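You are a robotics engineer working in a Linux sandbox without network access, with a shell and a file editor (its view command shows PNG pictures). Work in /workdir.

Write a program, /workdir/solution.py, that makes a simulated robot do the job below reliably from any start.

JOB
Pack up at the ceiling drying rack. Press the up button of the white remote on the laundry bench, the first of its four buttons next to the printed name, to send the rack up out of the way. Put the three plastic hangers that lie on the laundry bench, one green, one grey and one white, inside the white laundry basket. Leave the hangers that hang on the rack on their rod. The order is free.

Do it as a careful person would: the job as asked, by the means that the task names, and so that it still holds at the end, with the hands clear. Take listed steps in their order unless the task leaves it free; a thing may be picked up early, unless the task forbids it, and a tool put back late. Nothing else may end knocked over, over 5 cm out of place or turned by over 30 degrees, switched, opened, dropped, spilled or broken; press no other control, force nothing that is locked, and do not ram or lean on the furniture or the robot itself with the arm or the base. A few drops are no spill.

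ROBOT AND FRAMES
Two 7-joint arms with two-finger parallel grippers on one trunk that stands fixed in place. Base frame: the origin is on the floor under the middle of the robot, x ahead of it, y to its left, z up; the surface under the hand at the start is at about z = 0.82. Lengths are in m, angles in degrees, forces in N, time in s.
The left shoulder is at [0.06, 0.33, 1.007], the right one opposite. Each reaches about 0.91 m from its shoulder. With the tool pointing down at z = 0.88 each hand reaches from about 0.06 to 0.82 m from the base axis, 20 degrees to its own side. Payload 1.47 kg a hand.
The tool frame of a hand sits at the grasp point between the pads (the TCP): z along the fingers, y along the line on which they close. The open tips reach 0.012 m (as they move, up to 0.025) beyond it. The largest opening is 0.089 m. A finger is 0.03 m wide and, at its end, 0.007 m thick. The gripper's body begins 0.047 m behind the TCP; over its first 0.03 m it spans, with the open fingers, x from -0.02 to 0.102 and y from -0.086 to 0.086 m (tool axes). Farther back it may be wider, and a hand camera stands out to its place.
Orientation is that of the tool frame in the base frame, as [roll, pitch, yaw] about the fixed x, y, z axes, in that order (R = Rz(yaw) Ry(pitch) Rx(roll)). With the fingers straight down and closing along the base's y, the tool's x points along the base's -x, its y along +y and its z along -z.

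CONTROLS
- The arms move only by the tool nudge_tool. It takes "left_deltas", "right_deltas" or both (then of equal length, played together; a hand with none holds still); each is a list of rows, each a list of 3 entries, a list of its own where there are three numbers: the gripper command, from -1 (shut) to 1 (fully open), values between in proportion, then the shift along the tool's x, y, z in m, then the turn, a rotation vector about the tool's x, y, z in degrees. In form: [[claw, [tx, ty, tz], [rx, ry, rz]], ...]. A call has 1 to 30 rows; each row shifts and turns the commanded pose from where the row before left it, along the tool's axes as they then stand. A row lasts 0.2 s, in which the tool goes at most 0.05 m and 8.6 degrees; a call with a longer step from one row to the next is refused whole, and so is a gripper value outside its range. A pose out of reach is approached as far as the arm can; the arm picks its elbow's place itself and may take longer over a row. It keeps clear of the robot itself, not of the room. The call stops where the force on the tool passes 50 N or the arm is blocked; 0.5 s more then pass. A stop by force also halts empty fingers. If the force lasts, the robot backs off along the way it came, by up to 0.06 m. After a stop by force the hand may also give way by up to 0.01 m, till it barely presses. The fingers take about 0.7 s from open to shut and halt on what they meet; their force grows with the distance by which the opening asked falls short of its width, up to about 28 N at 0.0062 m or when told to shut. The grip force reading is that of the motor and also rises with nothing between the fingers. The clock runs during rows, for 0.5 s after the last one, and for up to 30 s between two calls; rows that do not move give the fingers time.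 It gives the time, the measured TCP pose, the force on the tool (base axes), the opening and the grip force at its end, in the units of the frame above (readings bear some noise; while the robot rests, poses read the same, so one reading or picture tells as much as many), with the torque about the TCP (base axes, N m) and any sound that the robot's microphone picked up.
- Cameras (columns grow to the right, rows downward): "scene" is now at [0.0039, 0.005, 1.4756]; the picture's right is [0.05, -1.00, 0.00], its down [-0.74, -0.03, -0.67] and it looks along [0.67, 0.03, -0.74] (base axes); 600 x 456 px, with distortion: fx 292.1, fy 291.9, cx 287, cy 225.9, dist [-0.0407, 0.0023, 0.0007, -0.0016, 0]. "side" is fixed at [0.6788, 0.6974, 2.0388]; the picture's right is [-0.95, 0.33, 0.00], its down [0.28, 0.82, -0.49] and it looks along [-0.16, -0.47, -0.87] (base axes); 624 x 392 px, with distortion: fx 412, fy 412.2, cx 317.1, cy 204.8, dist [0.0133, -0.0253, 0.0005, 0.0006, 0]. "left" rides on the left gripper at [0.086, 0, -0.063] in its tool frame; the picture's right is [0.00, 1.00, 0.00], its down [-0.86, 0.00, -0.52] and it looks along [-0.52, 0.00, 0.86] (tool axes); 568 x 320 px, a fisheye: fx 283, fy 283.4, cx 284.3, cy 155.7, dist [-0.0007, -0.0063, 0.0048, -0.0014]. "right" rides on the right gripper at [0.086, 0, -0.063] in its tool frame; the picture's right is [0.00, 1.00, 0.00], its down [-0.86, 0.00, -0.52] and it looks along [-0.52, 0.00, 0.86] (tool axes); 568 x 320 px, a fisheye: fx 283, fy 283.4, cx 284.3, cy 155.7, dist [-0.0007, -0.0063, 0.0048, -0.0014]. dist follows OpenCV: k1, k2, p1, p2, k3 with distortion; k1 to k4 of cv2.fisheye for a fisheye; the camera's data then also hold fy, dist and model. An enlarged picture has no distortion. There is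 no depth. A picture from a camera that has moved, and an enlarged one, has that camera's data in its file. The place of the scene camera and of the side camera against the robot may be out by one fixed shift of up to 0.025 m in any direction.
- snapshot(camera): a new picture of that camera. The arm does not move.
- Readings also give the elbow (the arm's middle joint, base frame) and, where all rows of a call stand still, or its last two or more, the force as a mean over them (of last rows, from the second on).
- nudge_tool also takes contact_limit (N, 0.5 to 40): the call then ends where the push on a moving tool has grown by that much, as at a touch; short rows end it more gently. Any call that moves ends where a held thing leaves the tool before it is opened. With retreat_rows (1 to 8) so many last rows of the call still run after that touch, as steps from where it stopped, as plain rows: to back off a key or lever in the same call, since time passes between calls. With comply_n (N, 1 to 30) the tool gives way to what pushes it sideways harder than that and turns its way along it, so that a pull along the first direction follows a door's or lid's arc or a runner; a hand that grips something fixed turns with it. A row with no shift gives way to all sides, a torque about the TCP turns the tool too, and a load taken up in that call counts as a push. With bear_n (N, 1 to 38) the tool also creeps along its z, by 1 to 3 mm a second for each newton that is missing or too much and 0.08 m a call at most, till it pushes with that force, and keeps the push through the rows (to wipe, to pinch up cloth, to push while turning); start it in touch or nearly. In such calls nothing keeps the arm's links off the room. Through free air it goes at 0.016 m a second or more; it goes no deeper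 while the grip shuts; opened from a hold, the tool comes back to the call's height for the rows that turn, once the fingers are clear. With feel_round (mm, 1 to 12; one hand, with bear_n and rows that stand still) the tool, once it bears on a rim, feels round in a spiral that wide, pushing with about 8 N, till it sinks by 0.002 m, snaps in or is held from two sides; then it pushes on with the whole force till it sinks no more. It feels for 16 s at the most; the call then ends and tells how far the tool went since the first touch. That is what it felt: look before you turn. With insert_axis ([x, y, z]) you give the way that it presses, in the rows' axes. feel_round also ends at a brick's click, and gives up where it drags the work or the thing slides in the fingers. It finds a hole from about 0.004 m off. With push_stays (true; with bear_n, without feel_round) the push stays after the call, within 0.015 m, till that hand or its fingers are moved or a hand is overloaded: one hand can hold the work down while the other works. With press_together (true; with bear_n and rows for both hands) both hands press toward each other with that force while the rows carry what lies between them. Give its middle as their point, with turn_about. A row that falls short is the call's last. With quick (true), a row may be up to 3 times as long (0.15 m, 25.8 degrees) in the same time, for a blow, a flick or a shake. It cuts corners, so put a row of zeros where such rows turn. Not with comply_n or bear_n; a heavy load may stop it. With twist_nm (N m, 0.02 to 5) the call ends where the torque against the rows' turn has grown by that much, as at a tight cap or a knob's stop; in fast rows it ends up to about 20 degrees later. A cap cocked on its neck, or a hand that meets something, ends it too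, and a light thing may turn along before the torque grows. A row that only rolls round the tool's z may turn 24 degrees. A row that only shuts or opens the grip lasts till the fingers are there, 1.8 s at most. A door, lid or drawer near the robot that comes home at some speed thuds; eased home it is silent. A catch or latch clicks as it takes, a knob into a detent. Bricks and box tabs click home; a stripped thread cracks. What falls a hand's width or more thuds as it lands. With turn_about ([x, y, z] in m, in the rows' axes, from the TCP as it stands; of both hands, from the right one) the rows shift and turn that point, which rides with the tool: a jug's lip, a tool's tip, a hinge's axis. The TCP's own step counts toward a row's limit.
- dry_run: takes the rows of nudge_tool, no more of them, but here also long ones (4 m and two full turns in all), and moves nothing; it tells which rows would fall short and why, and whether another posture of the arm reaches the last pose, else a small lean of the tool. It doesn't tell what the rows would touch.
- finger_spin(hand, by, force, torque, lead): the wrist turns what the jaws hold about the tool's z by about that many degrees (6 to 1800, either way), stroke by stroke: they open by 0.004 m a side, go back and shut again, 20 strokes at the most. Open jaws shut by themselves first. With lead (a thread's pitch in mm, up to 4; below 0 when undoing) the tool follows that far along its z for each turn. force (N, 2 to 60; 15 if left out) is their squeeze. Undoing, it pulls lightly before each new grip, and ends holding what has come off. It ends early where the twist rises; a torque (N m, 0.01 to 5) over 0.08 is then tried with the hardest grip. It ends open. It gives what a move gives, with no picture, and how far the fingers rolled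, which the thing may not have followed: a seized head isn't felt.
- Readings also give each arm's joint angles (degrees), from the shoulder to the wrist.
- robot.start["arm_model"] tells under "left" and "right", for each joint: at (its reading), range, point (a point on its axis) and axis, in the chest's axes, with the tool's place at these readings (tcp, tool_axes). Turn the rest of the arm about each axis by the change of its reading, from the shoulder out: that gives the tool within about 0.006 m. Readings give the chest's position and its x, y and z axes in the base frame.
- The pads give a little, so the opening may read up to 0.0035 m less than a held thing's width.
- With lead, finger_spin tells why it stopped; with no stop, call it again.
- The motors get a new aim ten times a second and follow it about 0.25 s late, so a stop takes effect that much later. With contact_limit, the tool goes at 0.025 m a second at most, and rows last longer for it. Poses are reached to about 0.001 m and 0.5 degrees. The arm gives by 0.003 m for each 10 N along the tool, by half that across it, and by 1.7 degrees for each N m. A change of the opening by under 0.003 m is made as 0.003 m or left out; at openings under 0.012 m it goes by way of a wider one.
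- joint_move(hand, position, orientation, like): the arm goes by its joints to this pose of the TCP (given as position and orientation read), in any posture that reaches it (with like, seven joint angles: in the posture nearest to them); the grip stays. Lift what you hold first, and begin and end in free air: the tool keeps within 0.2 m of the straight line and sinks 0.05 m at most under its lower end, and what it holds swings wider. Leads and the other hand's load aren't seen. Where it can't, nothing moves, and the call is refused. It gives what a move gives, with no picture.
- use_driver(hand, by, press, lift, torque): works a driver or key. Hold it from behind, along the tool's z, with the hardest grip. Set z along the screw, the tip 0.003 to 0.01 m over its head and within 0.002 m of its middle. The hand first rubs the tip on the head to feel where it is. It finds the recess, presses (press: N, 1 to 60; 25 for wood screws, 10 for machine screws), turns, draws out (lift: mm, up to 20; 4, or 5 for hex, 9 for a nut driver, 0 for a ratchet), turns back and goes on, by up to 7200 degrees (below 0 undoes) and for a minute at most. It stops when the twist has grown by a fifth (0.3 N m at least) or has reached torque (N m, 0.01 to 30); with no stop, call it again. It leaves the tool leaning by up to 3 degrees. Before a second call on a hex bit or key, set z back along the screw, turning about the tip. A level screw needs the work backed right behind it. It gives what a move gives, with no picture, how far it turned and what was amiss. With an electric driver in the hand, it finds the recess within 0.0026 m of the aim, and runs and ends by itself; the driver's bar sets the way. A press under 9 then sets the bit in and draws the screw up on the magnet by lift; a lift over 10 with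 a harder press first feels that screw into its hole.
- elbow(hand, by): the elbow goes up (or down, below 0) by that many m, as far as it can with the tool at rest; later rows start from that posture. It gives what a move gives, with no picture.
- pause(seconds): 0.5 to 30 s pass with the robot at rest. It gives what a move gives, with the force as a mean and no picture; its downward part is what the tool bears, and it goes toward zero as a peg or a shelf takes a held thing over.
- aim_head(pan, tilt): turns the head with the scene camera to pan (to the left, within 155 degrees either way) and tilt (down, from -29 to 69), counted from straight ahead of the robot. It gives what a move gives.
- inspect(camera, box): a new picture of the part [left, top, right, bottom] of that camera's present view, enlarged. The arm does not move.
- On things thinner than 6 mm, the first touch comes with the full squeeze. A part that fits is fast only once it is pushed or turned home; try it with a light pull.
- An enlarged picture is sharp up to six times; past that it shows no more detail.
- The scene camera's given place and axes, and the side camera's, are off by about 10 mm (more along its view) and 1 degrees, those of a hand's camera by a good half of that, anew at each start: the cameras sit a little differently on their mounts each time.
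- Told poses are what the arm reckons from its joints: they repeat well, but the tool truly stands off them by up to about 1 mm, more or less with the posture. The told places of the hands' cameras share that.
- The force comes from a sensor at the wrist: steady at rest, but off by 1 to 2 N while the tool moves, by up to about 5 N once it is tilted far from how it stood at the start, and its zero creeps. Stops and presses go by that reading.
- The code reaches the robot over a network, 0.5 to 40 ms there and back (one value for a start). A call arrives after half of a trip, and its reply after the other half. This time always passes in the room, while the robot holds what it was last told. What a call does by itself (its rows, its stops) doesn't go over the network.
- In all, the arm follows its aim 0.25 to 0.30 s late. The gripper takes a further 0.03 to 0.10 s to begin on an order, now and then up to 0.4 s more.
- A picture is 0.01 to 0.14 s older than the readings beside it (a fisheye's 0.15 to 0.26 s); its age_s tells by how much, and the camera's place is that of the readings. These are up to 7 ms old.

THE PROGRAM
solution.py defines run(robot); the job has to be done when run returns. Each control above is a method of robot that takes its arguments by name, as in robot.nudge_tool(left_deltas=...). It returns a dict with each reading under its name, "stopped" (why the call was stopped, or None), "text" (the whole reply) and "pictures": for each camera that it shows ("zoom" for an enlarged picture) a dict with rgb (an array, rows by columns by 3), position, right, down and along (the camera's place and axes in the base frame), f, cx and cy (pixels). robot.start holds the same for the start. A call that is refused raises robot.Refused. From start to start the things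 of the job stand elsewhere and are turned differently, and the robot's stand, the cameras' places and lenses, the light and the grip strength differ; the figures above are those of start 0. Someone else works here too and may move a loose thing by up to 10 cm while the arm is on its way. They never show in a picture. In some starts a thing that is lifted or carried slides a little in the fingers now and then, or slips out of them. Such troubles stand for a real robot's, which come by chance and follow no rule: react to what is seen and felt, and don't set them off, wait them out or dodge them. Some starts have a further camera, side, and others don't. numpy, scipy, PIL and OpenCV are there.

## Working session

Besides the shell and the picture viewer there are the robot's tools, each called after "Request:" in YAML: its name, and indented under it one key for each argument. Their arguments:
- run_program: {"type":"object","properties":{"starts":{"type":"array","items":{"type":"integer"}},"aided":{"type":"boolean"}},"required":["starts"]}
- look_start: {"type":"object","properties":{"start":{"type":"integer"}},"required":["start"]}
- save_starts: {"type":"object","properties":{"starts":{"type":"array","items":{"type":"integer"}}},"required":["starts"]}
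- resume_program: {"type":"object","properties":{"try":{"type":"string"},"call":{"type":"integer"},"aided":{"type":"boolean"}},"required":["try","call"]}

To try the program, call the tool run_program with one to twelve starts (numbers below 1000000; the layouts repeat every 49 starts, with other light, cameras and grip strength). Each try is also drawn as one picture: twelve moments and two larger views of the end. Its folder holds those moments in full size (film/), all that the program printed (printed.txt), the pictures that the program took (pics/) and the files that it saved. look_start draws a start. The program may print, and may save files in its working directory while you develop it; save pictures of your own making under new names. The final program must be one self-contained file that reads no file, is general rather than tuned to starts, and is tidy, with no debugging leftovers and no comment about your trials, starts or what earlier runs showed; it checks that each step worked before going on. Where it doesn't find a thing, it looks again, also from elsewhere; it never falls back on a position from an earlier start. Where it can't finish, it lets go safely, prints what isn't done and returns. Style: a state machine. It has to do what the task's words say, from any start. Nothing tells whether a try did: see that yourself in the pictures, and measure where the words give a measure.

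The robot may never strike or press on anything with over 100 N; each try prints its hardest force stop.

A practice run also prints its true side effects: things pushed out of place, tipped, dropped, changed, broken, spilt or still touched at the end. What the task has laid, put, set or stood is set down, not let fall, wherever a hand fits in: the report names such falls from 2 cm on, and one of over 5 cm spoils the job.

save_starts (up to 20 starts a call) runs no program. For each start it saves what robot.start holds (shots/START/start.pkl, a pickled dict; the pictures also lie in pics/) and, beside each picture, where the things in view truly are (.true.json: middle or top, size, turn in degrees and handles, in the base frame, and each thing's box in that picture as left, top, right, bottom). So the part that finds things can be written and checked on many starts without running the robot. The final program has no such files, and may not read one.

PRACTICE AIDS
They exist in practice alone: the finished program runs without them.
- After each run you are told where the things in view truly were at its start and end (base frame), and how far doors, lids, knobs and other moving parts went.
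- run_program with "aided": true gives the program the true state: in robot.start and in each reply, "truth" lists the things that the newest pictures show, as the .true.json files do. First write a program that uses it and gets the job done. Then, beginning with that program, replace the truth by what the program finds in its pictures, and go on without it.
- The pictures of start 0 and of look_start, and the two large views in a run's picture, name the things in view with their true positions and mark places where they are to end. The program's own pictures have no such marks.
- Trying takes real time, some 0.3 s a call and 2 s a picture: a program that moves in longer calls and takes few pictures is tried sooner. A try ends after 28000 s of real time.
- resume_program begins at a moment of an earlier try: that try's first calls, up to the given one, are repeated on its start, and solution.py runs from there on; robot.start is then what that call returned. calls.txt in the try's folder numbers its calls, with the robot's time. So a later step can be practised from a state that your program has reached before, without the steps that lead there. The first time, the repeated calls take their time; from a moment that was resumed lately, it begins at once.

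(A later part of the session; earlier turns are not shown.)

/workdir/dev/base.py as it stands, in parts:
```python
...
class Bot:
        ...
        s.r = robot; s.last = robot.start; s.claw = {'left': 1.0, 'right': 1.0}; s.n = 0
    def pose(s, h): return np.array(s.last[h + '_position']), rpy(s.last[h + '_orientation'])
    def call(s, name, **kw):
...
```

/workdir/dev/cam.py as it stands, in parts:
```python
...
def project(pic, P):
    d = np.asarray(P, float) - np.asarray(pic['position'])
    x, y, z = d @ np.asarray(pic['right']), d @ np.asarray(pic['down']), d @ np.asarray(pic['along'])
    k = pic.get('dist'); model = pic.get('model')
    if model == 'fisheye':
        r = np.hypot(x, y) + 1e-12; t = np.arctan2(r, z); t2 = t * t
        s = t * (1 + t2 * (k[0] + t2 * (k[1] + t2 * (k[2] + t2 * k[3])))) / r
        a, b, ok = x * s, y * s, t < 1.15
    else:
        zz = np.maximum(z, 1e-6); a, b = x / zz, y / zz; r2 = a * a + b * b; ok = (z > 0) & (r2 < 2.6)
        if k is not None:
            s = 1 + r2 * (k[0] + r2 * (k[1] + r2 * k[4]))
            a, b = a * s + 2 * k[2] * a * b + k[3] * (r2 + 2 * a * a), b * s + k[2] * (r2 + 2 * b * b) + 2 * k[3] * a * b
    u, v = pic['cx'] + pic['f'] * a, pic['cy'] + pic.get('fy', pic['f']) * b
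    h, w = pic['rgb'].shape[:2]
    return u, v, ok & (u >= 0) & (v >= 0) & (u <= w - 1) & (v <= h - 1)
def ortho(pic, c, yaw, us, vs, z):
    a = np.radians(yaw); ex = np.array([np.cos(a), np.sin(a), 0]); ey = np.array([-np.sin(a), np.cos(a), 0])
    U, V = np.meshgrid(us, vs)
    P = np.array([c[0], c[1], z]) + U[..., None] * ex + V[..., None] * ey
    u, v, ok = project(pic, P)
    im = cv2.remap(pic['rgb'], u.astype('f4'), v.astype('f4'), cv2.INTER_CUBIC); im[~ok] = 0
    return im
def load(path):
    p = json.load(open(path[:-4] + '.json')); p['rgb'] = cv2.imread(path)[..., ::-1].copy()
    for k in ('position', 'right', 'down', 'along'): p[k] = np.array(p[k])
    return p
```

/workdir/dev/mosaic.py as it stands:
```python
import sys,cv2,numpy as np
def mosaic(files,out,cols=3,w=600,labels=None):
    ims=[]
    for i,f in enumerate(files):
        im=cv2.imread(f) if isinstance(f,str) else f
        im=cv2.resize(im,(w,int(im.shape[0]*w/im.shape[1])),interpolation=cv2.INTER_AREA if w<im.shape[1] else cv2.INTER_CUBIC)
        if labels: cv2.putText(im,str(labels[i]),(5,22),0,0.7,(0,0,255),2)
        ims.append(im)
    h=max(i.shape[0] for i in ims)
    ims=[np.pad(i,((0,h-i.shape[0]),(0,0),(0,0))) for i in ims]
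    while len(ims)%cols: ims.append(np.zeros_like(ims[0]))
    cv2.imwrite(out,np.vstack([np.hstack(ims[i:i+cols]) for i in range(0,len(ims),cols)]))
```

```bash
cd /workdir; grep "^==\|^   T" runs/008_start0/printed.txt | sed 's/wrist_torque[^|]*|//; s/stopped in row.*/STOP/; s/time: [0-9.]* |//; s/contact_force/F/; s/gripper_force/gf/; s/finger_gap/gap/; s/position//; s/orientation//; s/joint angles/J/; s/(\[0.721, -0.398, 0.823\], -86.0, 90, \[0.82, 0.826\])//' | uniq | head -36 | cut -c1-230; cd dev; python3 - <<'E'
from mosaic import *
import glob
f=[x for x in sorted(glob.glob('../runs/008_start0/pics/*.png')) if '000_' not in x]
mosaic(f,'m1.png',4,480,[x.split('/')[-1] for x in f])
E
```

```text
== l1  : [0.5193, 0.0158, 1.3008] | : [180.0, -31.2, -84.2] | F: [0.8, 1.2, 0.9] |  gap: 0.0888 | gf: 0.0 | J: [23.7, 16.9, -2.4, 47.7, 28.4, 98.7, -54.2]
   T [([0.492, -0.424, 0.823], -86.0, 90, [0.82, 0.826]), , ([0.461, 0.436, 0.823], -86.0, 90, [0.82, 0.826])]
== l1  : [0.4183, 0.4391, 1.2504] | : [-180.0, -0.1, 90.3] | F: [-0.1, 0.2, 0.1] |  gap: 0.0888 | gf: 0.1 | J: [-1.7, -9.5, -12.6, 78.6, -2.3, 110.6, 75.5]
== touch  : [0.4476, -0.4278, 0.8448] | : [-180.0, -0.2, -86.1] | F: [-0.2, -0.1, 0.6] |  gap: 0.0357 | gf: 0.2 | J: [5.9, -2.1, -20.1, 141.5, -1.4, 40.4, 73.1] | STOP
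== up  : [0.4466, -0.427, 0.8446] | : [180.0, 0.3, -86.1] | F: [0.1, 0.0, 0.3] |  gap: 0.0357 | gf: 0.1 | J: [5.9, -2.3, -20.1, 141.7, -0.7, 40.6, 72.5]
== shut  : [0.4467, -0.427, 0.8458] | : [-179.9, 0.3, -86.1] | F: [0.0, 0.1, -0.1] | mean force: [-0.02, 0.05, 0.15] |  gap: 0.0048 | gf: 27.0 | J: [5.9, -2.4, -20.1, 141.6, -0.8, 40.7, 72.5]
== shut  : [0.4466, -0.427, 0.8458] | : [180.0, 0.4, -86.1] | F: [-0.5, 0.0, 1.0] | mean force: [-0.05, 0.04, 0.23] |  gap: 0.0048 | gf: 25.9 | J: [5.9, -2.4, -20.1, 141.6, -0.7, 40.7, 72.5]
   T [([0.489, -0.424, 0.823], -86.0, 90, [0.82, 0.826]), , ([0.461, 0.436, 0.823], -86.0, 90, [0.82, 0.826])]
== lift  : [0.447, -0.4563, 1.1691] | : [179.9, -0.2, -86.2] | F: [-0.1, 0.1, -0.5] |  gap: 0.0048 | gf: 26.3 | J: [3.0, -11.1, -17.8, 94.8, -3.6, 95.9, 71.4]
== rest  : [0.4468, -0.4562, 1.1693] | : [-180.0, -0.2, -86.2] | F: [-0.1, 0.0, -0.4] | mean force: [-0.08, 0.02, -0.34] |  gap: 0.0048 | gf: 26.7 | J: [3.0, -11.3, -17.8, 94.9, -3.6, 95.8, 71.4]
   T [([0.489, -0.454, 1.147], -86.0, 90, [1.142, 1.152]), , ([0.461, 0.436, 0.823], -86.0, 90, [0.82, 0.826])]
== over  : [0.5601, -0.0368, 1.1702] | : [-179.8, -0.1, 4.4] | F: [0.0, 0.0, -0.3] |  gap: 0.0048 | gf: 26.6 | J: [29.0, 41.5, 5.4, 21.5, -3.9, 117.0, 26.9] | right hand out of reach, approached as far as the arm can: row 15 (row 
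   T [([0.557, 0.005, 1.148], 4.0, 90, [1.143, 1.153]), , ([0.461, 0.436, 0.823], -86.0, 90, [0.82, 0.826])]
== in  : [0.5645, -0.03, 0.8995] | : [179.8, 0.1, 6.0] | F: [0.0, 0.0, 0.2] |  gap: 0.0 | gf: 22.7 | J: [29.0, 25.9, 2.2, 93.6, -1.2, 60.7, 25.5] | STOP
== down  : [0.5648, -0.0292, 0.8533] | : [179.8, 0.1, 6.0] | F: [-0.1, 0.0, 0.1] |  gap: 0.0 | gf: 22.9 | J: [29.0, 29.2, 2.2, 96.4, -1.5, 54.5, 25.7] | STOP
   T [([0.559, 0.005, 0.827], 6.0, 90, [0.824, 0.83]), , ([0.461, 0.436, 0.823], -86.0, 90, [0.82, 0.826])]
== open  : [0.5646, -0.0289, 0.8531] | : [179.8, 0.1, 6.0] | F: [-0.1, -0.1, -0.1] | mean force: [-0.14, 0.56, 0.11] |  gap: 0.0309 | gf: 0.1 | J: [29.0, 29.3, 2.2, 96.5, -1.5, 54.5, 25.8]
== out  : [0.5636, -0.0289, 1.0005] | : [-180.0, -0.2, 6.0] | F: [-0.2, 0.1, -0.2] |  gap: 0.0309 | gf: 0.1 | J: [28.8, 22.1, 2.7, 82.5, -1.2, 75.2, 25.6]
   T [([0.559, 0.0, 0.827], 6.0, 90, [0.824, 0.83]), , ([0.461, 0.436, 0.823], -86.0, 90, [0.82, 0.826])]
== out  : [0.5647, -0.0303, 1.1615] | : [-179.8, -0.1, 5.9] | F: [-0.1, 0.2, 0.0] |  gap: 0.0309 | gf: 0.1 | J: [30.0, 42.2, 2.5, 21.9, -1.8, 115.7, 25.2] | right hand out of reach, approached as far as the arm can: row 5 (row 5: 
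== touch  : [0.4386, 0.3292, 0.845] | : [-179.9, -0.2, 77.1] | F: [0.3, 0.1, 0.3] |  gap: 0.0405 | gf: 0.1 | J: [3.3, -5.8, -3.2, 145.6, -0.8, 40.2, 77.9] | STOP
== up  : [0.4384, 0.3293, 0.8459] | : [180.0, 0.2, 76.5] | F: [0.2, 0.2, -0.3] |  gap: 0.0405 | gf: 0.0 | J: [3.4, -6.0, -3.4, 145.7, -0.2, 40.3, 76.7]
== shut  : [0.4385, 0.3294, 0.846] | : [179.9, 0.3, 77.0] | F: [0.4, 0.1, 0.1] | mean force: [0.17, 0.12, 0.05] |  gap: 0.0141 | gf: 27.6 | J: [3.3, -6.0, -3.4, 145.7, -0.1, 40.3, 77.1]
== shut  : [0.4385, 0.3294, 0.846] | : [179.9, 0.3, 77.0] | F: [0.2, 0.1, 0.0] | mean force: [0.29, 0.14, 0.16] |  gap: 0.0141 | gf: 28.3 | J: [3.3, -6.0, -3.4, 145.7, -0.1, 40.3, 77.1]
   T [([0.559, 0.0, 0.827], 6.0, 90, [0.824, 0.83]), , ([0.465, 0.435, 0.823], -88.0, 90, [0.82, 0.826])]
== lift  : [0.4375, 0.3581, 1.1699] | : [180.0, 0.3, 77.1] | F: [0.2, 0.1, -0.7] |  gap: 0.0141 | gf: 28.1 | J: [0.5, -15.9, -3.9, 99.7, -0.8, 96.2, 73.8]
== rest  : [0.4376, 0.3582, 1.1696] | : [179.9, 0.3, 77.1] | F: [0.2, 0.1, -0.9] | mean force: [0.07, -0.02, -0.68] |  gap: 0.0141 | gf: 28.0 | J: [0.5, -15.9, -3.9, 99.8, -0.8, 96.1, 73.8]
   T [([0.559, 0.0, 0.827], 6.0, 90, [0.824, 0.83]), , ([0.465, 0.463, 1.147], -88.0, 90, [1.143, 1.15])]
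== over  : [0.4545, 0.039, 1.1701] | : [178.8, -0.4, -9.1] | F: [1.9, 9.2, 0.4] |  gap: 0.0141 | gf: 28.5 | J: [22.0, 5.8, 15.4, 76.7, -0.7, 96.7, 28.1]
== in  : [0.4479, 0.0372, 0.8986] | : [-178.7, 0.7, -13.0] | F: [0.2, -0.1, -0.4] |  gap: 0.0141 | gf: 27.5 | J: [22.2, 8.6, 15.7, 118.4, -4.0, 54.6, 27.2]
== down  : [0.4511, 0.0361, 0.8691] | : [-179.8, 0.3, -12.0] | F: [0.2, -0.3, -0.6] |  gap: 0.0141 | gf: 27.6 | J: [22.0, 11.2, 15.5, 120.6, -4.0, 49.0, 27.9] | STOP
   T [([0.559, 0.0, 0.827], 6.0, 90, [0.824, 0.83]), , ([0.556, 0.012, 0.837], -177.0, 93, [0.817, 0.858])]
== open  : [0.4506, 0.0362, 0.8698] | : [-179.2, -0.1, -12.0] | F: [0.2, -0.3, -0.1] | mean force: [0.14, -0.1, -0.32] |  gap: 0.0405 | gf: 0.1 | J: [22.4, 11.0, 15.4, 120.7, -4.9, 49.0, 28.7]
== out  : [0.4526, 0.0356, 1.0] | : [-180.0, 0.1, -11.0] | F: [-0.1, 0.1, -0.3] |  gap: 0.0405 | gf: 0.1 | J: [21.5, 3.1, 15.8, 108.0, -0.9, 69.2, 26.5]
   T [([0.559, 0.0, 0.827], 6.0, 90, [0.824, 0.83]), , ([0.557, 0.012, 0.834], -176.0, 86, [0.824, 0.843])]
== out  : [0.4202, 0.4405, 1.2485] | : [-179.9, 0.3, 86.1] | F: [0.1, 0.1, 0.0] |  gap: 0.0405 | gf: 0.1 | J: [-5.9, -9.0, -9.5, 78.7, -1.3, 110.4, 70.4]
```

View /workdir/dev/m1.png

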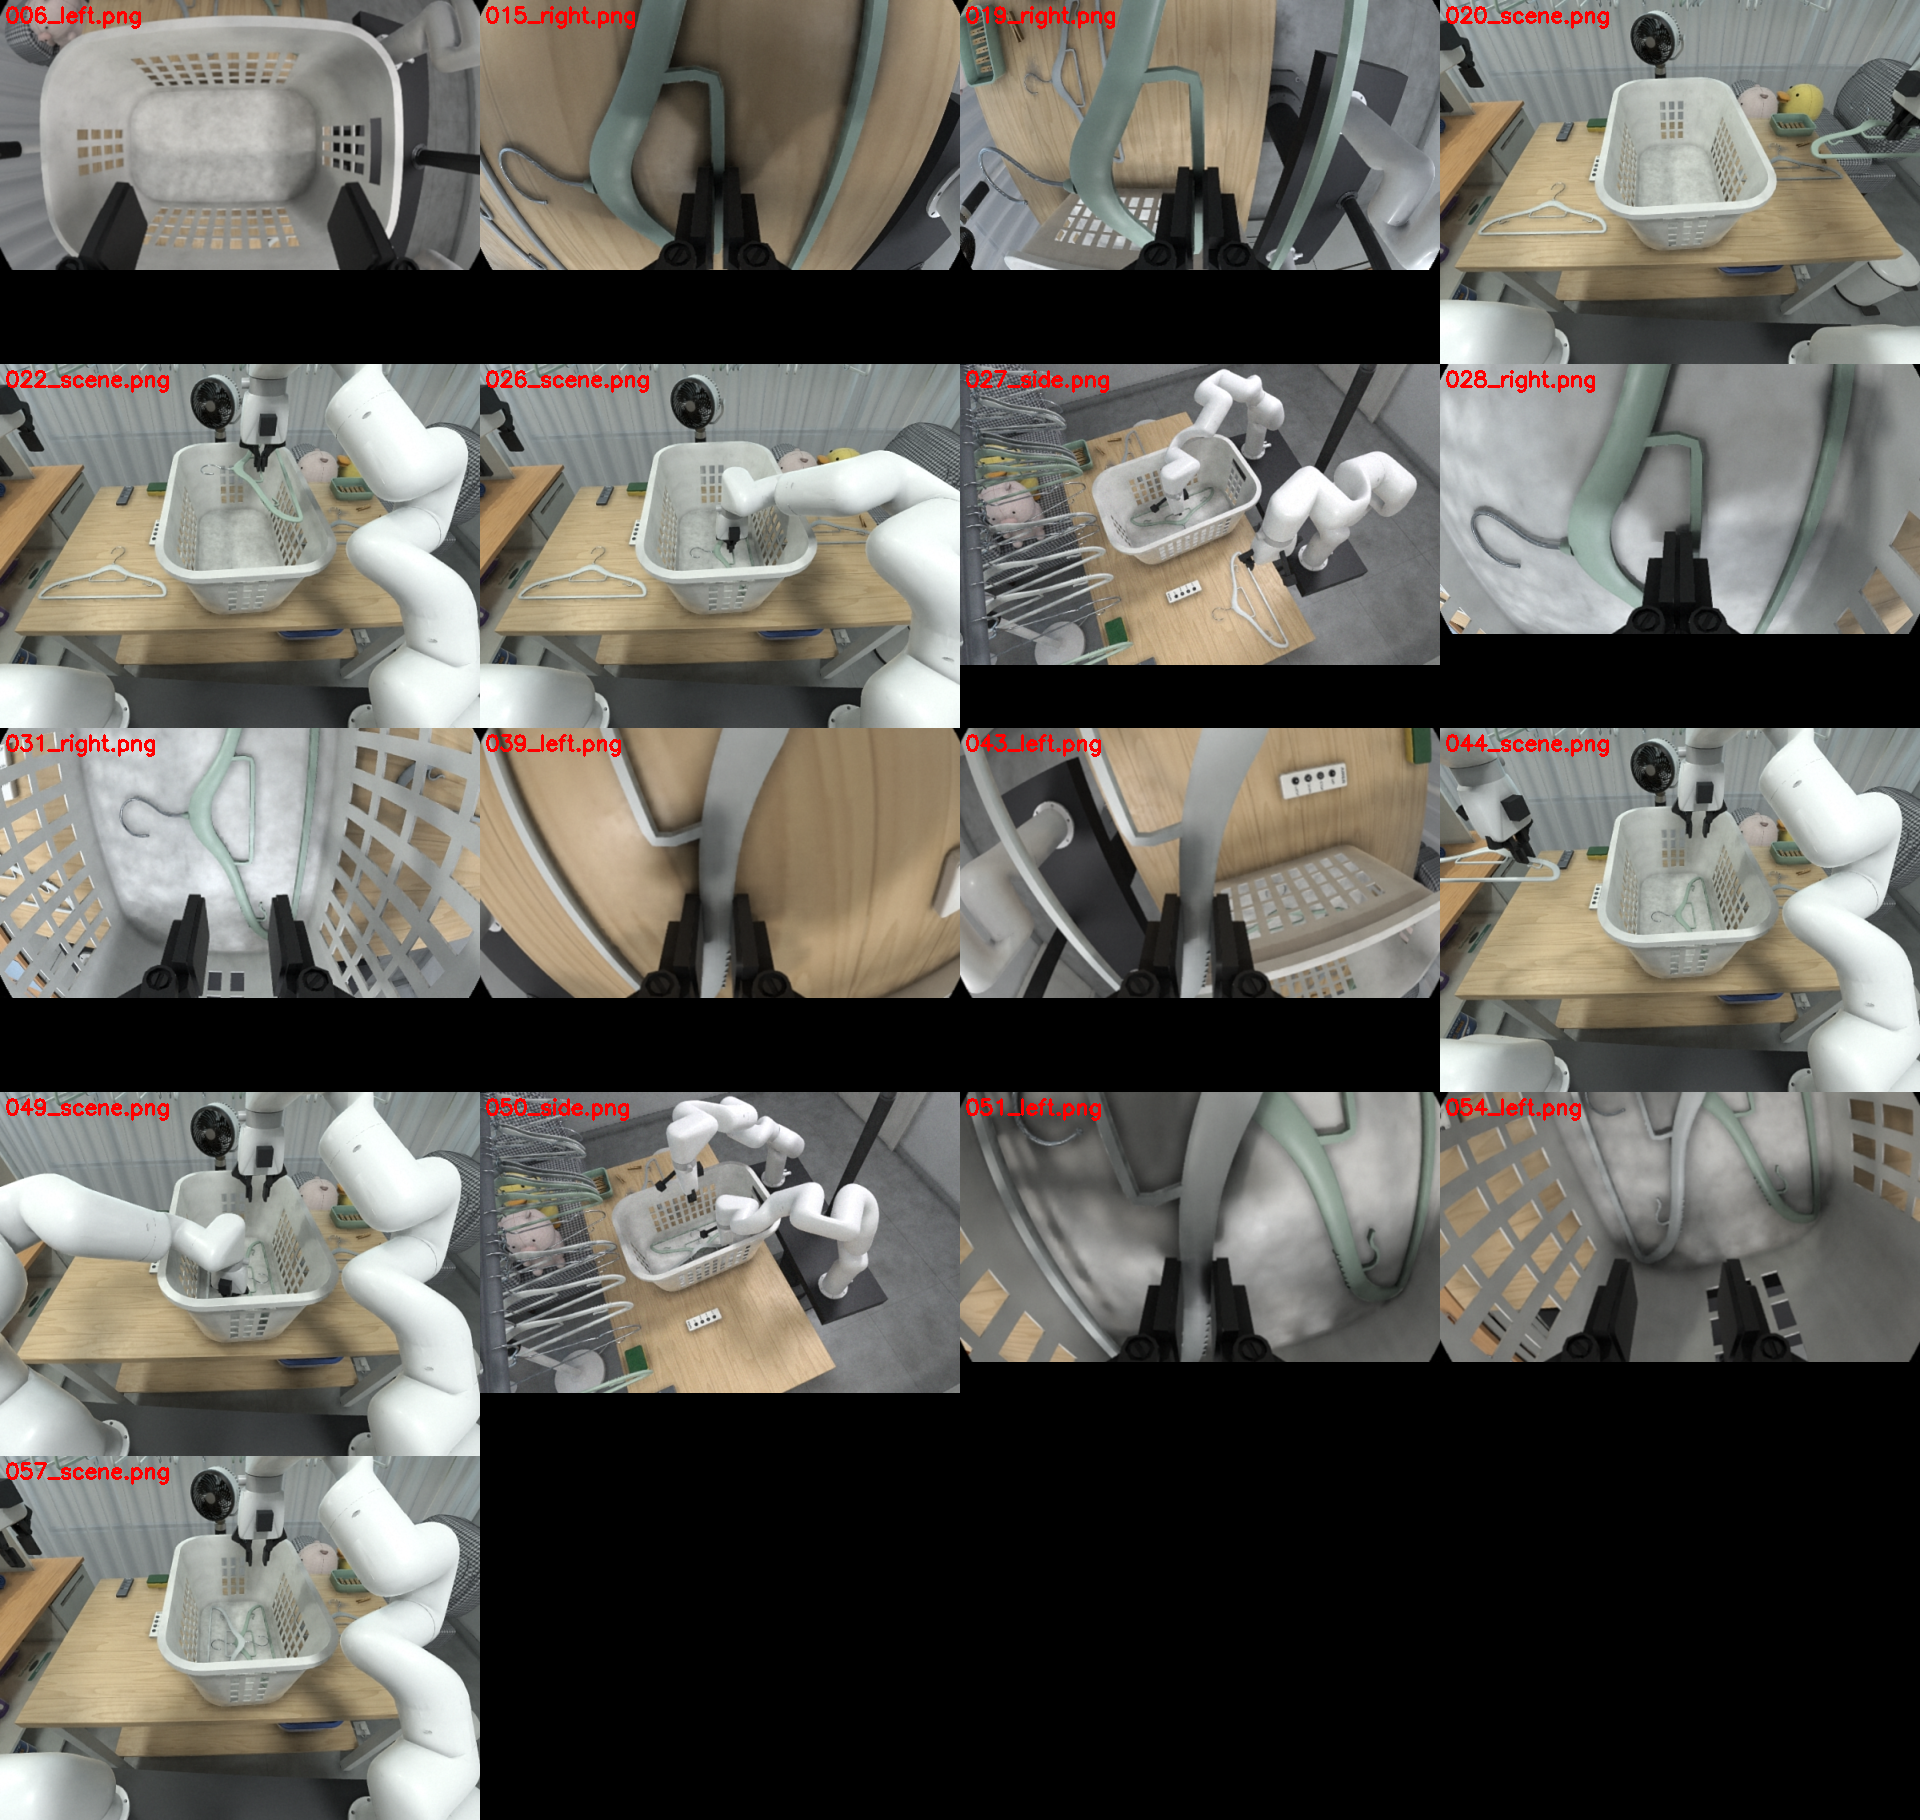

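```bash
cd /workdir; grep "^STOP" runs/008_start0/printed.txt | cut -c1-300;  grep "^== over\|^== in" runs/008_start0/printed.txt | cut -c1-900 | sed 's/.*joint angles//' ; cd dev; python3 - <<'E'
from cam import *
us=np.arange(-0.32,0.32,0.0007); vs=np.arange(0.22,-0.22,-0.0007)
out=[]
p=load('../runs/008_start0/pics/006_left.png')
q=load('../runs/007_start0/pics/008_scene.png')
for pic,z in ((p,1.09),(p,0.824),(q,1.09),(q,0.824)):
    im=ortho(pic,[0.56,0.016],6.4,us,vs,z)[...,::-1].copy()
    for u in np.arange(-0.3,0.31,0.05):
        x=int((u+0.32)/0.0007); cv2.line(im,(x,0),(x,799),(0,0,255) if abs(u)<1e-6 else (255,120,0),1); cv2.putText(im,'%d'%round(u*1000),(x+2,12),0,0.45,(0,255,255),1)
    for v in np.arange(-0.2,0.21,0.05):
        y=int((0.22-v)/0.0007); cv2.line(im,(0,y),(1500,y),(0,0,255) if abs(v)<1e-6 else (255,120,0),1); cv2.putText(im,'%d'%round(v*1000),(2,y-2),0,0.45,(0,255,255),1)
    out.append(im)
cv2.imwrite('m1.png',np.vstack([np.hstack(out[:2]),np.hstack(out[2:])]))
E
```

```text
STOP stopped in row 6 (right hand): the force on the tool changed by as much as was asked; the commanded pose now lies on the row's line, as far along as the tool got
STOP stopped in row 10 (right hand): the held thing left the tool; the commanded pose is now the measured one
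STOP stopped in row 14 (right hand): the force on the tool changed by as much as was asked; the commanded pose now lies on the row's line, as far along as the tool got
STOP stopped in row 6 (left hand): the force on the tool changed by as much as was asked; the commanded pose now lies on the row's line, as far along as the tool got
STOP stopped in row 10 (left hand): the force on the tool changed by as much as was asked; the commanded pose now lies on the row's line, as far along as the tool got
: [29.0, 41.5, 5.4, 21.5, -3.9, 117.0, 26.9] | right hand out of reach, approached as far as the arm can: row 15 (row 15: the arm is stretched; short by 0.009 m and 2.0 degrees)
: [29.0, 25.9, 2.2, 93.6, -1.2, 60.7, 25.5] | stopped in row 10 (right hand): the held thing left the tool; the commanded pose is now the measured one
: [22.0, 5.8, 15.4, 76.7, -0.7, 96.7, 28.1]
: [22.2, 8.6, 15.7, 118.4, -4.0, 54.6, 27.2]
```

View /workdir/dev/m1.png

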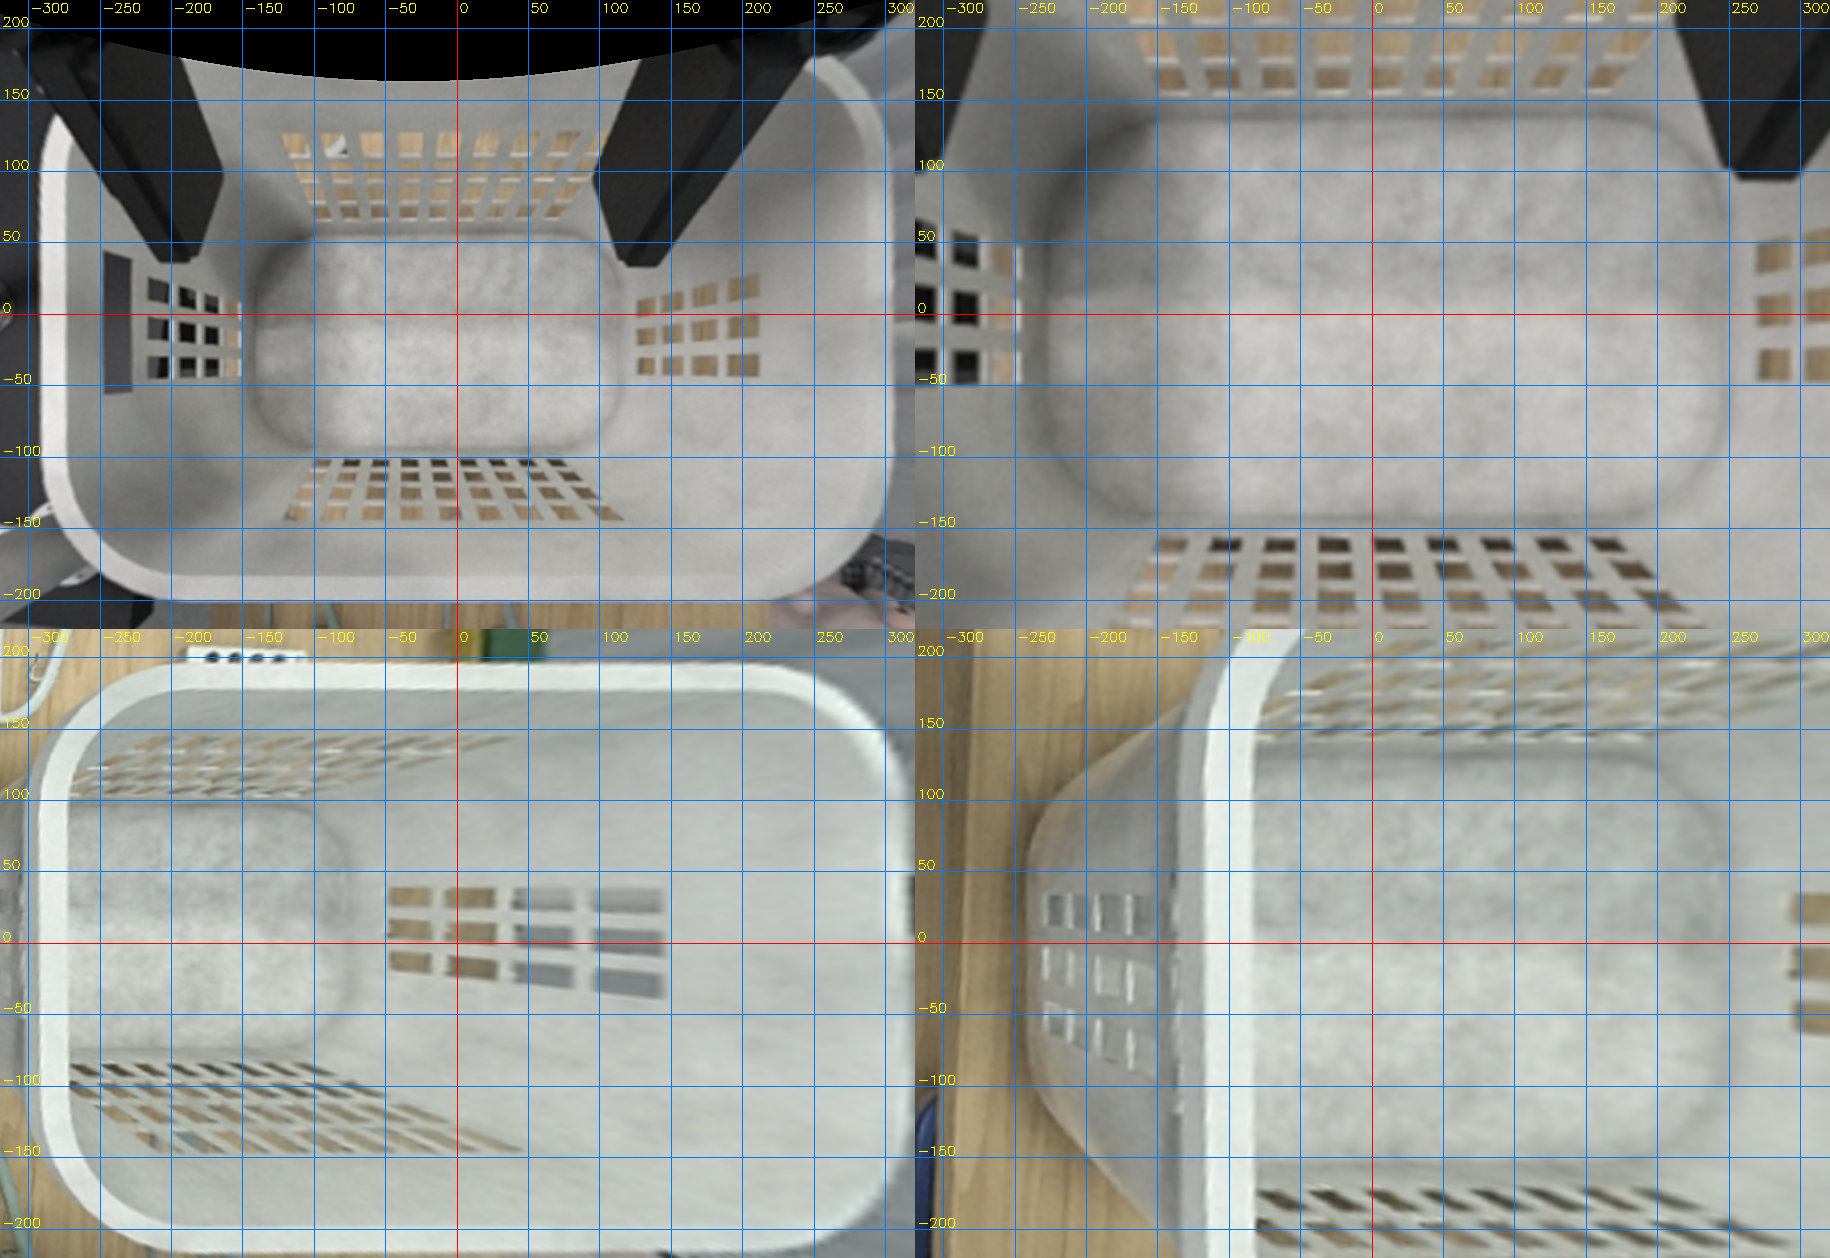

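```bash
cd /workdir; python3 - <<'E'
import pickle
log=pickle.load(open('runs/008_start0/log.pkl','rb'))
for tag,r in log:
    t=[(x['centre'],x['yaw'],x['tilt']) for x in r['truth'] if 'basket' in x['name'] or 'hanger' in x['name']]
    if tag!='snap' and 22<r['time']<66: print(tag,r['time'],t[:2],t[3:], r.get('left_elbow'), r.get('right_elbow'))
print([k for k in log[8][1].keys()])
E
ls runs/008_start0/film
```

```text
up 22.4 [([0.492, -0.424, 0.823], -86.0, 90), ([0.56, 0.016, 0.955], -174.0, 0)] [([0.461, 0.436, 0.823], -86.0, 90)] [0.0618, 0.3419, 1.304] [0.099, -0.344, 1.3019]
shut 23.5 [([0.489, -0.425, 0.823], -86.0, 90), ([0.56, 0.016, 0.955], -174.0, 0)] [([0.461, 0.436, 0.823], -86.0, 90)] [0.0618, 0.3419, 1.304] [0.098, -0.3441, 1.302]
shut 24.7 [([0.489, -0.424, 0.823], -86.0, 90), ([0.56, 0.016, 0.955], -174.0, 0)] [([0.461, 0.436, 0.823], -86.0, 90)] [0.0618, 0.3419, 1.304] [0.098, -0.3441, 1.302]
lift 27.7 [([0.489, -0.454, 1.146], -86.0, 90), ([0.56, 0.016, 0.955], -174.0, 0)] [([0.461, 0.436, 0.823], -86.0, 90)] [0.0618, 0.3419, 1.304] [0.053, -0.3461, 1.3039]
rest 28.8 [([0.489, -0.454, 1.147], -86.0, 90), ([0.56, 0.016, 0.955], -174.0, 0)] [([0.461, 0.436, 0.823], -86.0, 90)] [0.0618, 0.3419, 1.304] [0.053, -0.3461, 1.3039]
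over 32.8 [([0.557, 0.005, 1.148], 4.0, 90), ([0.56, 0.016, 0.955], -174.0, 0)] [([0.461, 0.436, 0.823], -86.0, 90)] [0.0618, 0.3419, 1.304] [0.2619, -0.2119, 1.192]
in 35.8 [([0.559, 0.006, 0.827], 6.0, 90), ([0.56, 0.016, 0.955], -174.0, 0)] [([0.461, 0.436, 0.823], -86.0, 90)] [0.0618, 0.3419, 1.304] [0.2122, -0.243, 1.2481]
down 39.1 [([0.559, 0.005, 0.827], 6.0, 90), ([0.56, 0.015, 0.955], -174.0, 0)] [([0.461, 0.436, 0.823], -86.0, 90)] [0.0618, 0.3419, 1.304] [0.224, -0.237, 1.237]
open 40.5 [([0.559, 0.0, 0.827], 6.0, 90), ([0.56, 0.01, 0.955], -174.0, 0)] [([0.461, 0.436, 0.823], -86.0, 90)] [0.0618, 0.3419, 1.304] [0.224, -0.237, 1.237]
out 42.0 [([0.559, 0.0, 0.827], 6.0, 90), ([0.56, 0.01, 0.955], -174.0, 0)] [([0.461, 0.436, 0.823], -86.0, 90)] [0.0618, 0.3419, 1.304] [0.1978, -0.251, 1.2592]
out 43.9 [([0.559, 0.0, 0.827], 6.0, 90), ([0.56, 0.01, 0.955], -174.0, 0)] [([0.461, 0.436, 0.823], -86.0, 90)] [0.0618, 0.3419, 1.304] [0.2629, -0.2101, 1.189]
touch 48.5 [([0.559, 0.0, 0.827], 6.0, 90), ([0.56, 0.01, 0.955], -174.0, 0)] [([0.461, 0.436, 0.823], -86.0, 90)] [0.0829, 0.332, 1.304] [0.2629, -0.21, 1.189]
up 49.3 [([0.559, 0.0, 0.827], 6.0, 90), ([0.56, 0.01, 0.955], -174.0, 0)] [([0.461, 0.436, 0.823], -86.0, 90)] [0.082, 0.3319, 1.3042] [0.2629, -0.21, 1.189]
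shut 50.5 [([0.559, 0.0, 0.827], 6.0, 90), ([0.56, 0.01, 0.955], -174.0, 0)] [([0.465, 0.435, 0.823], -88.0, 90)] [0.082, 0.3319, 1.3042] [0.2629, -0.21, 1.189]
shut 51.6 [([0.559, 0.0, 0.827], 6.0, 90), ([0.56, 0.01, 0.955], -174.0, 0)] [([0.465, 0.435, 0.823], -88.0, 90)] [0.082, 0.3319, 1.3042] [0.2629, -0.21, 1.189]
lift 54.6 [([0.559, 0.0, 0.827], 6.0, 90), ([0.56, 0.01, 0.955], -174.0, 0)] [([0.464, 0.463, 1.147], -88.0, 90)] [0.03, 0.3339, 1.3029] [0.264, -0.2099, 1.1882]
rest 55.8 [([0.559, 0.0, 0.827], 6.0, 90), ([0.56, 0.01, 0.955], -174.0, 0)] [([0.465, 0.463, 1.147], -88.0, 90)] [0.03, 0.3339, 1.3029] [0.264, -0.2099, 1.1882]
over 58.9 [([0.559, 0.0, 0.827], 6.0, 90), ([0.56, 0.01, 0.955], -174.0, 0)] [([0.561, 0.018, 1.134], -174.0, 90)] [0.1289, 0.287, 1.293] [0.2641, -0.2131, 1.1887]
in 61.5 [([0.559, 0.0, 0.827], 6.0, 90), ([0.56, 0.01, 0.955], -174.0, 0)] [([0.552, 0.012, 0.86], -178.0, 93)] [0.141, 0.281, 1.2891] [0.263, -0.2099, 1.1881]
down 63.9 [([0.559, 0.0, 0.827], 6.0, 90), ([0.56, 0.01, 0.955], -174.0, 0)] [([0.556, 0.012, 0.837], -177.0, 93)] [0.1541, 0.277, 1.2851] [0.264, -0.209, 1.1859]
open 65.1 [([0.559, 0.0, 0.827], 6.0, 90), ([0.56, 0.01, 0.955], -174.0, 0)] [([0.557, 0.012, 0.834], -176.0, 86)] [0.153, 0.2768, 1.2852] [0.266, -0.2079, 1.184]
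['stopped', 'text', 'time', 'left_position', 'left_orientation', 'left_contact_force', 'left_wrist_torque', 'left_finger_gap', 'left_gripper_force', 'left_joint angles', 'left_elbow', 'right_position', 'right_orientation', 'right_contact_force', 'right_wrist_torque', 'right_finger_gap', 'right_gripper_force', 'right_joint angles', 'right_elbow', "right joints allow a turn about the tool's z of", 'chest position', 'chest axes', 'head pan, tilt', 'truth', 'pictures']
00_0s.png
01_12s.png
02_17s.png
03_28s.png
04_29s.png
05_39s.png
06_39s.png
07_55s.png
08_56s.png
09_64s.png
10_71s.png
11_71s.png
```

```bash
cd /workdir/dev; cat > data.py <<'E'
import pickle,json,glob,os
import numpy as np
def starts():
    return sorted(int(x) for x in os.listdir('/workdir/shots') if os.path.exists(f'/workdir/shots/{x}/start.pkl'))
def get(n):
    s=pickle.load(open(f'/workdir/shots/{n}/start.pkl','rb')); th={}
    for f in glob.glob(f'/workdir/shots/{n}/pics/*.true.json'):
        for t in json.load(open(f))['things']: th[(t['name'],tuple(t.get('centre',[])))]=t
    return s,list(th.values())
def basket(th):
    b=[t for t in th if t['name']=='laundry basket'][0]; h=np.array(b['handles']); d=h[0]-h[1]
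    yaw=(np.degrees(np.arctan2(d[1],d[0]))+90)%180-90
    return b['centre'][0],b['centre'][1],yaw
E
python3 - <<'E'
from cam import *; from data import *
us=np.arange(-0.33,0.33,0.001); vs=np.arange(0.23,-0.23,-0.001)
acc={c:[0,0] for c in ('left','right','scene')}
for n in starts():
    if n%49 in (8,23,20): continue
    s,th=get(n); x,y,yaw=basket(th)
    for c in acc:
        im=ortho(s['pictures'][c],[x,y],yaw,us,vs,1.09).astype('f4'); ok=(im.sum(2)>0)
        acc[c][0]=acc[c][0]+im; acc[c][1]=acc[c][1]+ok
out=[]
for c in acc:
    m=acc[c][0]/np.maximum(acc[c][1],1)[...,None]; out.append(m[...,::-1].astype('u1')); B=m[...,2]
    def edges(p,ax):
        g=np.gradient(p); r=[]
        for i in range(2,len(g)-2):
            if abs(g[i])>1.0 and abs(g[i])>=np.abs(g[max(0,i-6):i+7]).max() and abs(ax[i])>0.16: r.append((round(ax[i]*1000),round(float(g[i]),1)))
        return r
    print(c,'along',edges(B[200:260].mean(0),us)); print(c,'across',edges(B[:,200:260].mean(1),vs))
cv2.imwrite('m1.png',np.hstack(out))
E
```

```text
left along [(-294, 9.3), (-272, -5.8), (206, 1.1), (215, 2.0), (226, -1.5), (264, -33.5)]
left across [(226, 1.4), (217, 2.1), (193, 4.2), (177, -3.7), (-196, -3.1)]
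right along [(-317, 1.4), (-292, 7.7), (-274, -6.8), (209, 1.2), (222, -1.6), (253, -3.5), (276, -2.1), (283, -3.5), (306, -3.0)]
right across [(216, 1.2), (201, 1.9), (191, 1.5), (172, -1.6), (-162, 1.6), (-178, 1.9), (-198, -5.2)]
scene along [(-325, 1.4), (-304, 1.2), (-296, 2.6), (-285, 2.8), (-274, 1.6), (-253, -1.2), (240, 1.2)]
scene across [(212, 1.4), (199, 1.5), (178, -1.5), (164, -1.6), (-204, -1.3), (-221, -1.3)]
```

View /workdir/dev/m1.png

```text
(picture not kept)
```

```bash
cd /workdir/dev; python3 - <<'E'
from cam import *; from data import *
from scipy.spatial.transform import Rotation as Rot
out=[]
for n,c in ((0,'left'),(1,'left'),(3,'right'),(5,'right')):
    s,th=get(n); p=s['pictures'][c]
    R=Rot.from_euler('xyz',s[c+'_orientation'],degrees=True).as_matrix(); t=np.array(s[c+'_position'])
    print(n,c,np.round(R.T@(p['position']-t),4),np.round(R.T@p['along'],3),p['f'],p['cx'],p['cy'],p['rgb'].shape,s[c+'_finger_gap'])
    im=np.clip((p['rgb'][...,::-1]/255.)**0.6*255,0,255).astype('u1'); K=3
    im=cv2.resize(im,None,fx=K,fy=K,interpolation=cv2.INTER_CUBIC)
    for sg in (-1,1):
        g=0.0444
        for seg in ([(0.015,g,0.013),(0.015,g+0.007,0.013)],[(0.015,g,0.013),(-0.015,g,0.013)],[(-0.015,g,0.013),(-0.015,g,-0.03)],[(0.015,g,0.013),(0.015,g,-0.03)],[(0.015,g+0.007,0.013),(0.015,g+0.007,-0.03)]):
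            P=np.linspace(seg[0],seg[1],12)*[1,sg,1]
            u,v,ok=project(p,P@R.T+t)
            for a,b in zip(u,v): cv2.circle(im,(int((a+.5)*K),int((b+.5)*K)),2,(0,0,255),-1)
    out.append(im[180*K:,50*K:520*K])
cv2.imwrite('m1.png',np.vstack(out))
import collections
print(collections.Counter((get(n)[0]['pictures']['left']['rgb'].shape,get(n)[0]['pictures']['scene']['rgb'].shape) for n in starts()))
print([round(get(n)[0]['pictures']['left']['f']) for n in starts()][:20],[round(get(n)[0]['pictures']['scene']['f']) for n in starts()][:20])
E
```

```text
0 left [ 0.0868  0.0001 -0.0629] [-0.518 -0.001  0.855] 283.0 284.3 155.7 (320, 568, 3) 0.0888
1 left [ 0.0861  0.     -0.0629] [-0.517  0.     0.856] 283.0 284.3 155.7 (320, 568, 3) 0.0889
3 right [ 0.0862 -0.0006 -0.0636] [-0.518 -0.     0.855] 283.0 284.3 155.7 (320, 568, 3) 0.0888
5 right [ 0.086  -0.0005 -0.0637] [-0.519  0.     0.855] 283.0 284.3 155.7 (320, 568, 3) 0.0887
Counter({((320, 568, 3), (456, 600, 3)): 57})
[283, 283, 283, 283, 283, 283, 283, 283, 283, 283, 283, 283, 283, 283, 283, 283, 283, 283, 283, 283] [292, 334, 327, 270, 319, 287, 279, 298, 275, 311, 264, 293, 274, 280, 303, 273, 331, 313, 274, 332]
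```

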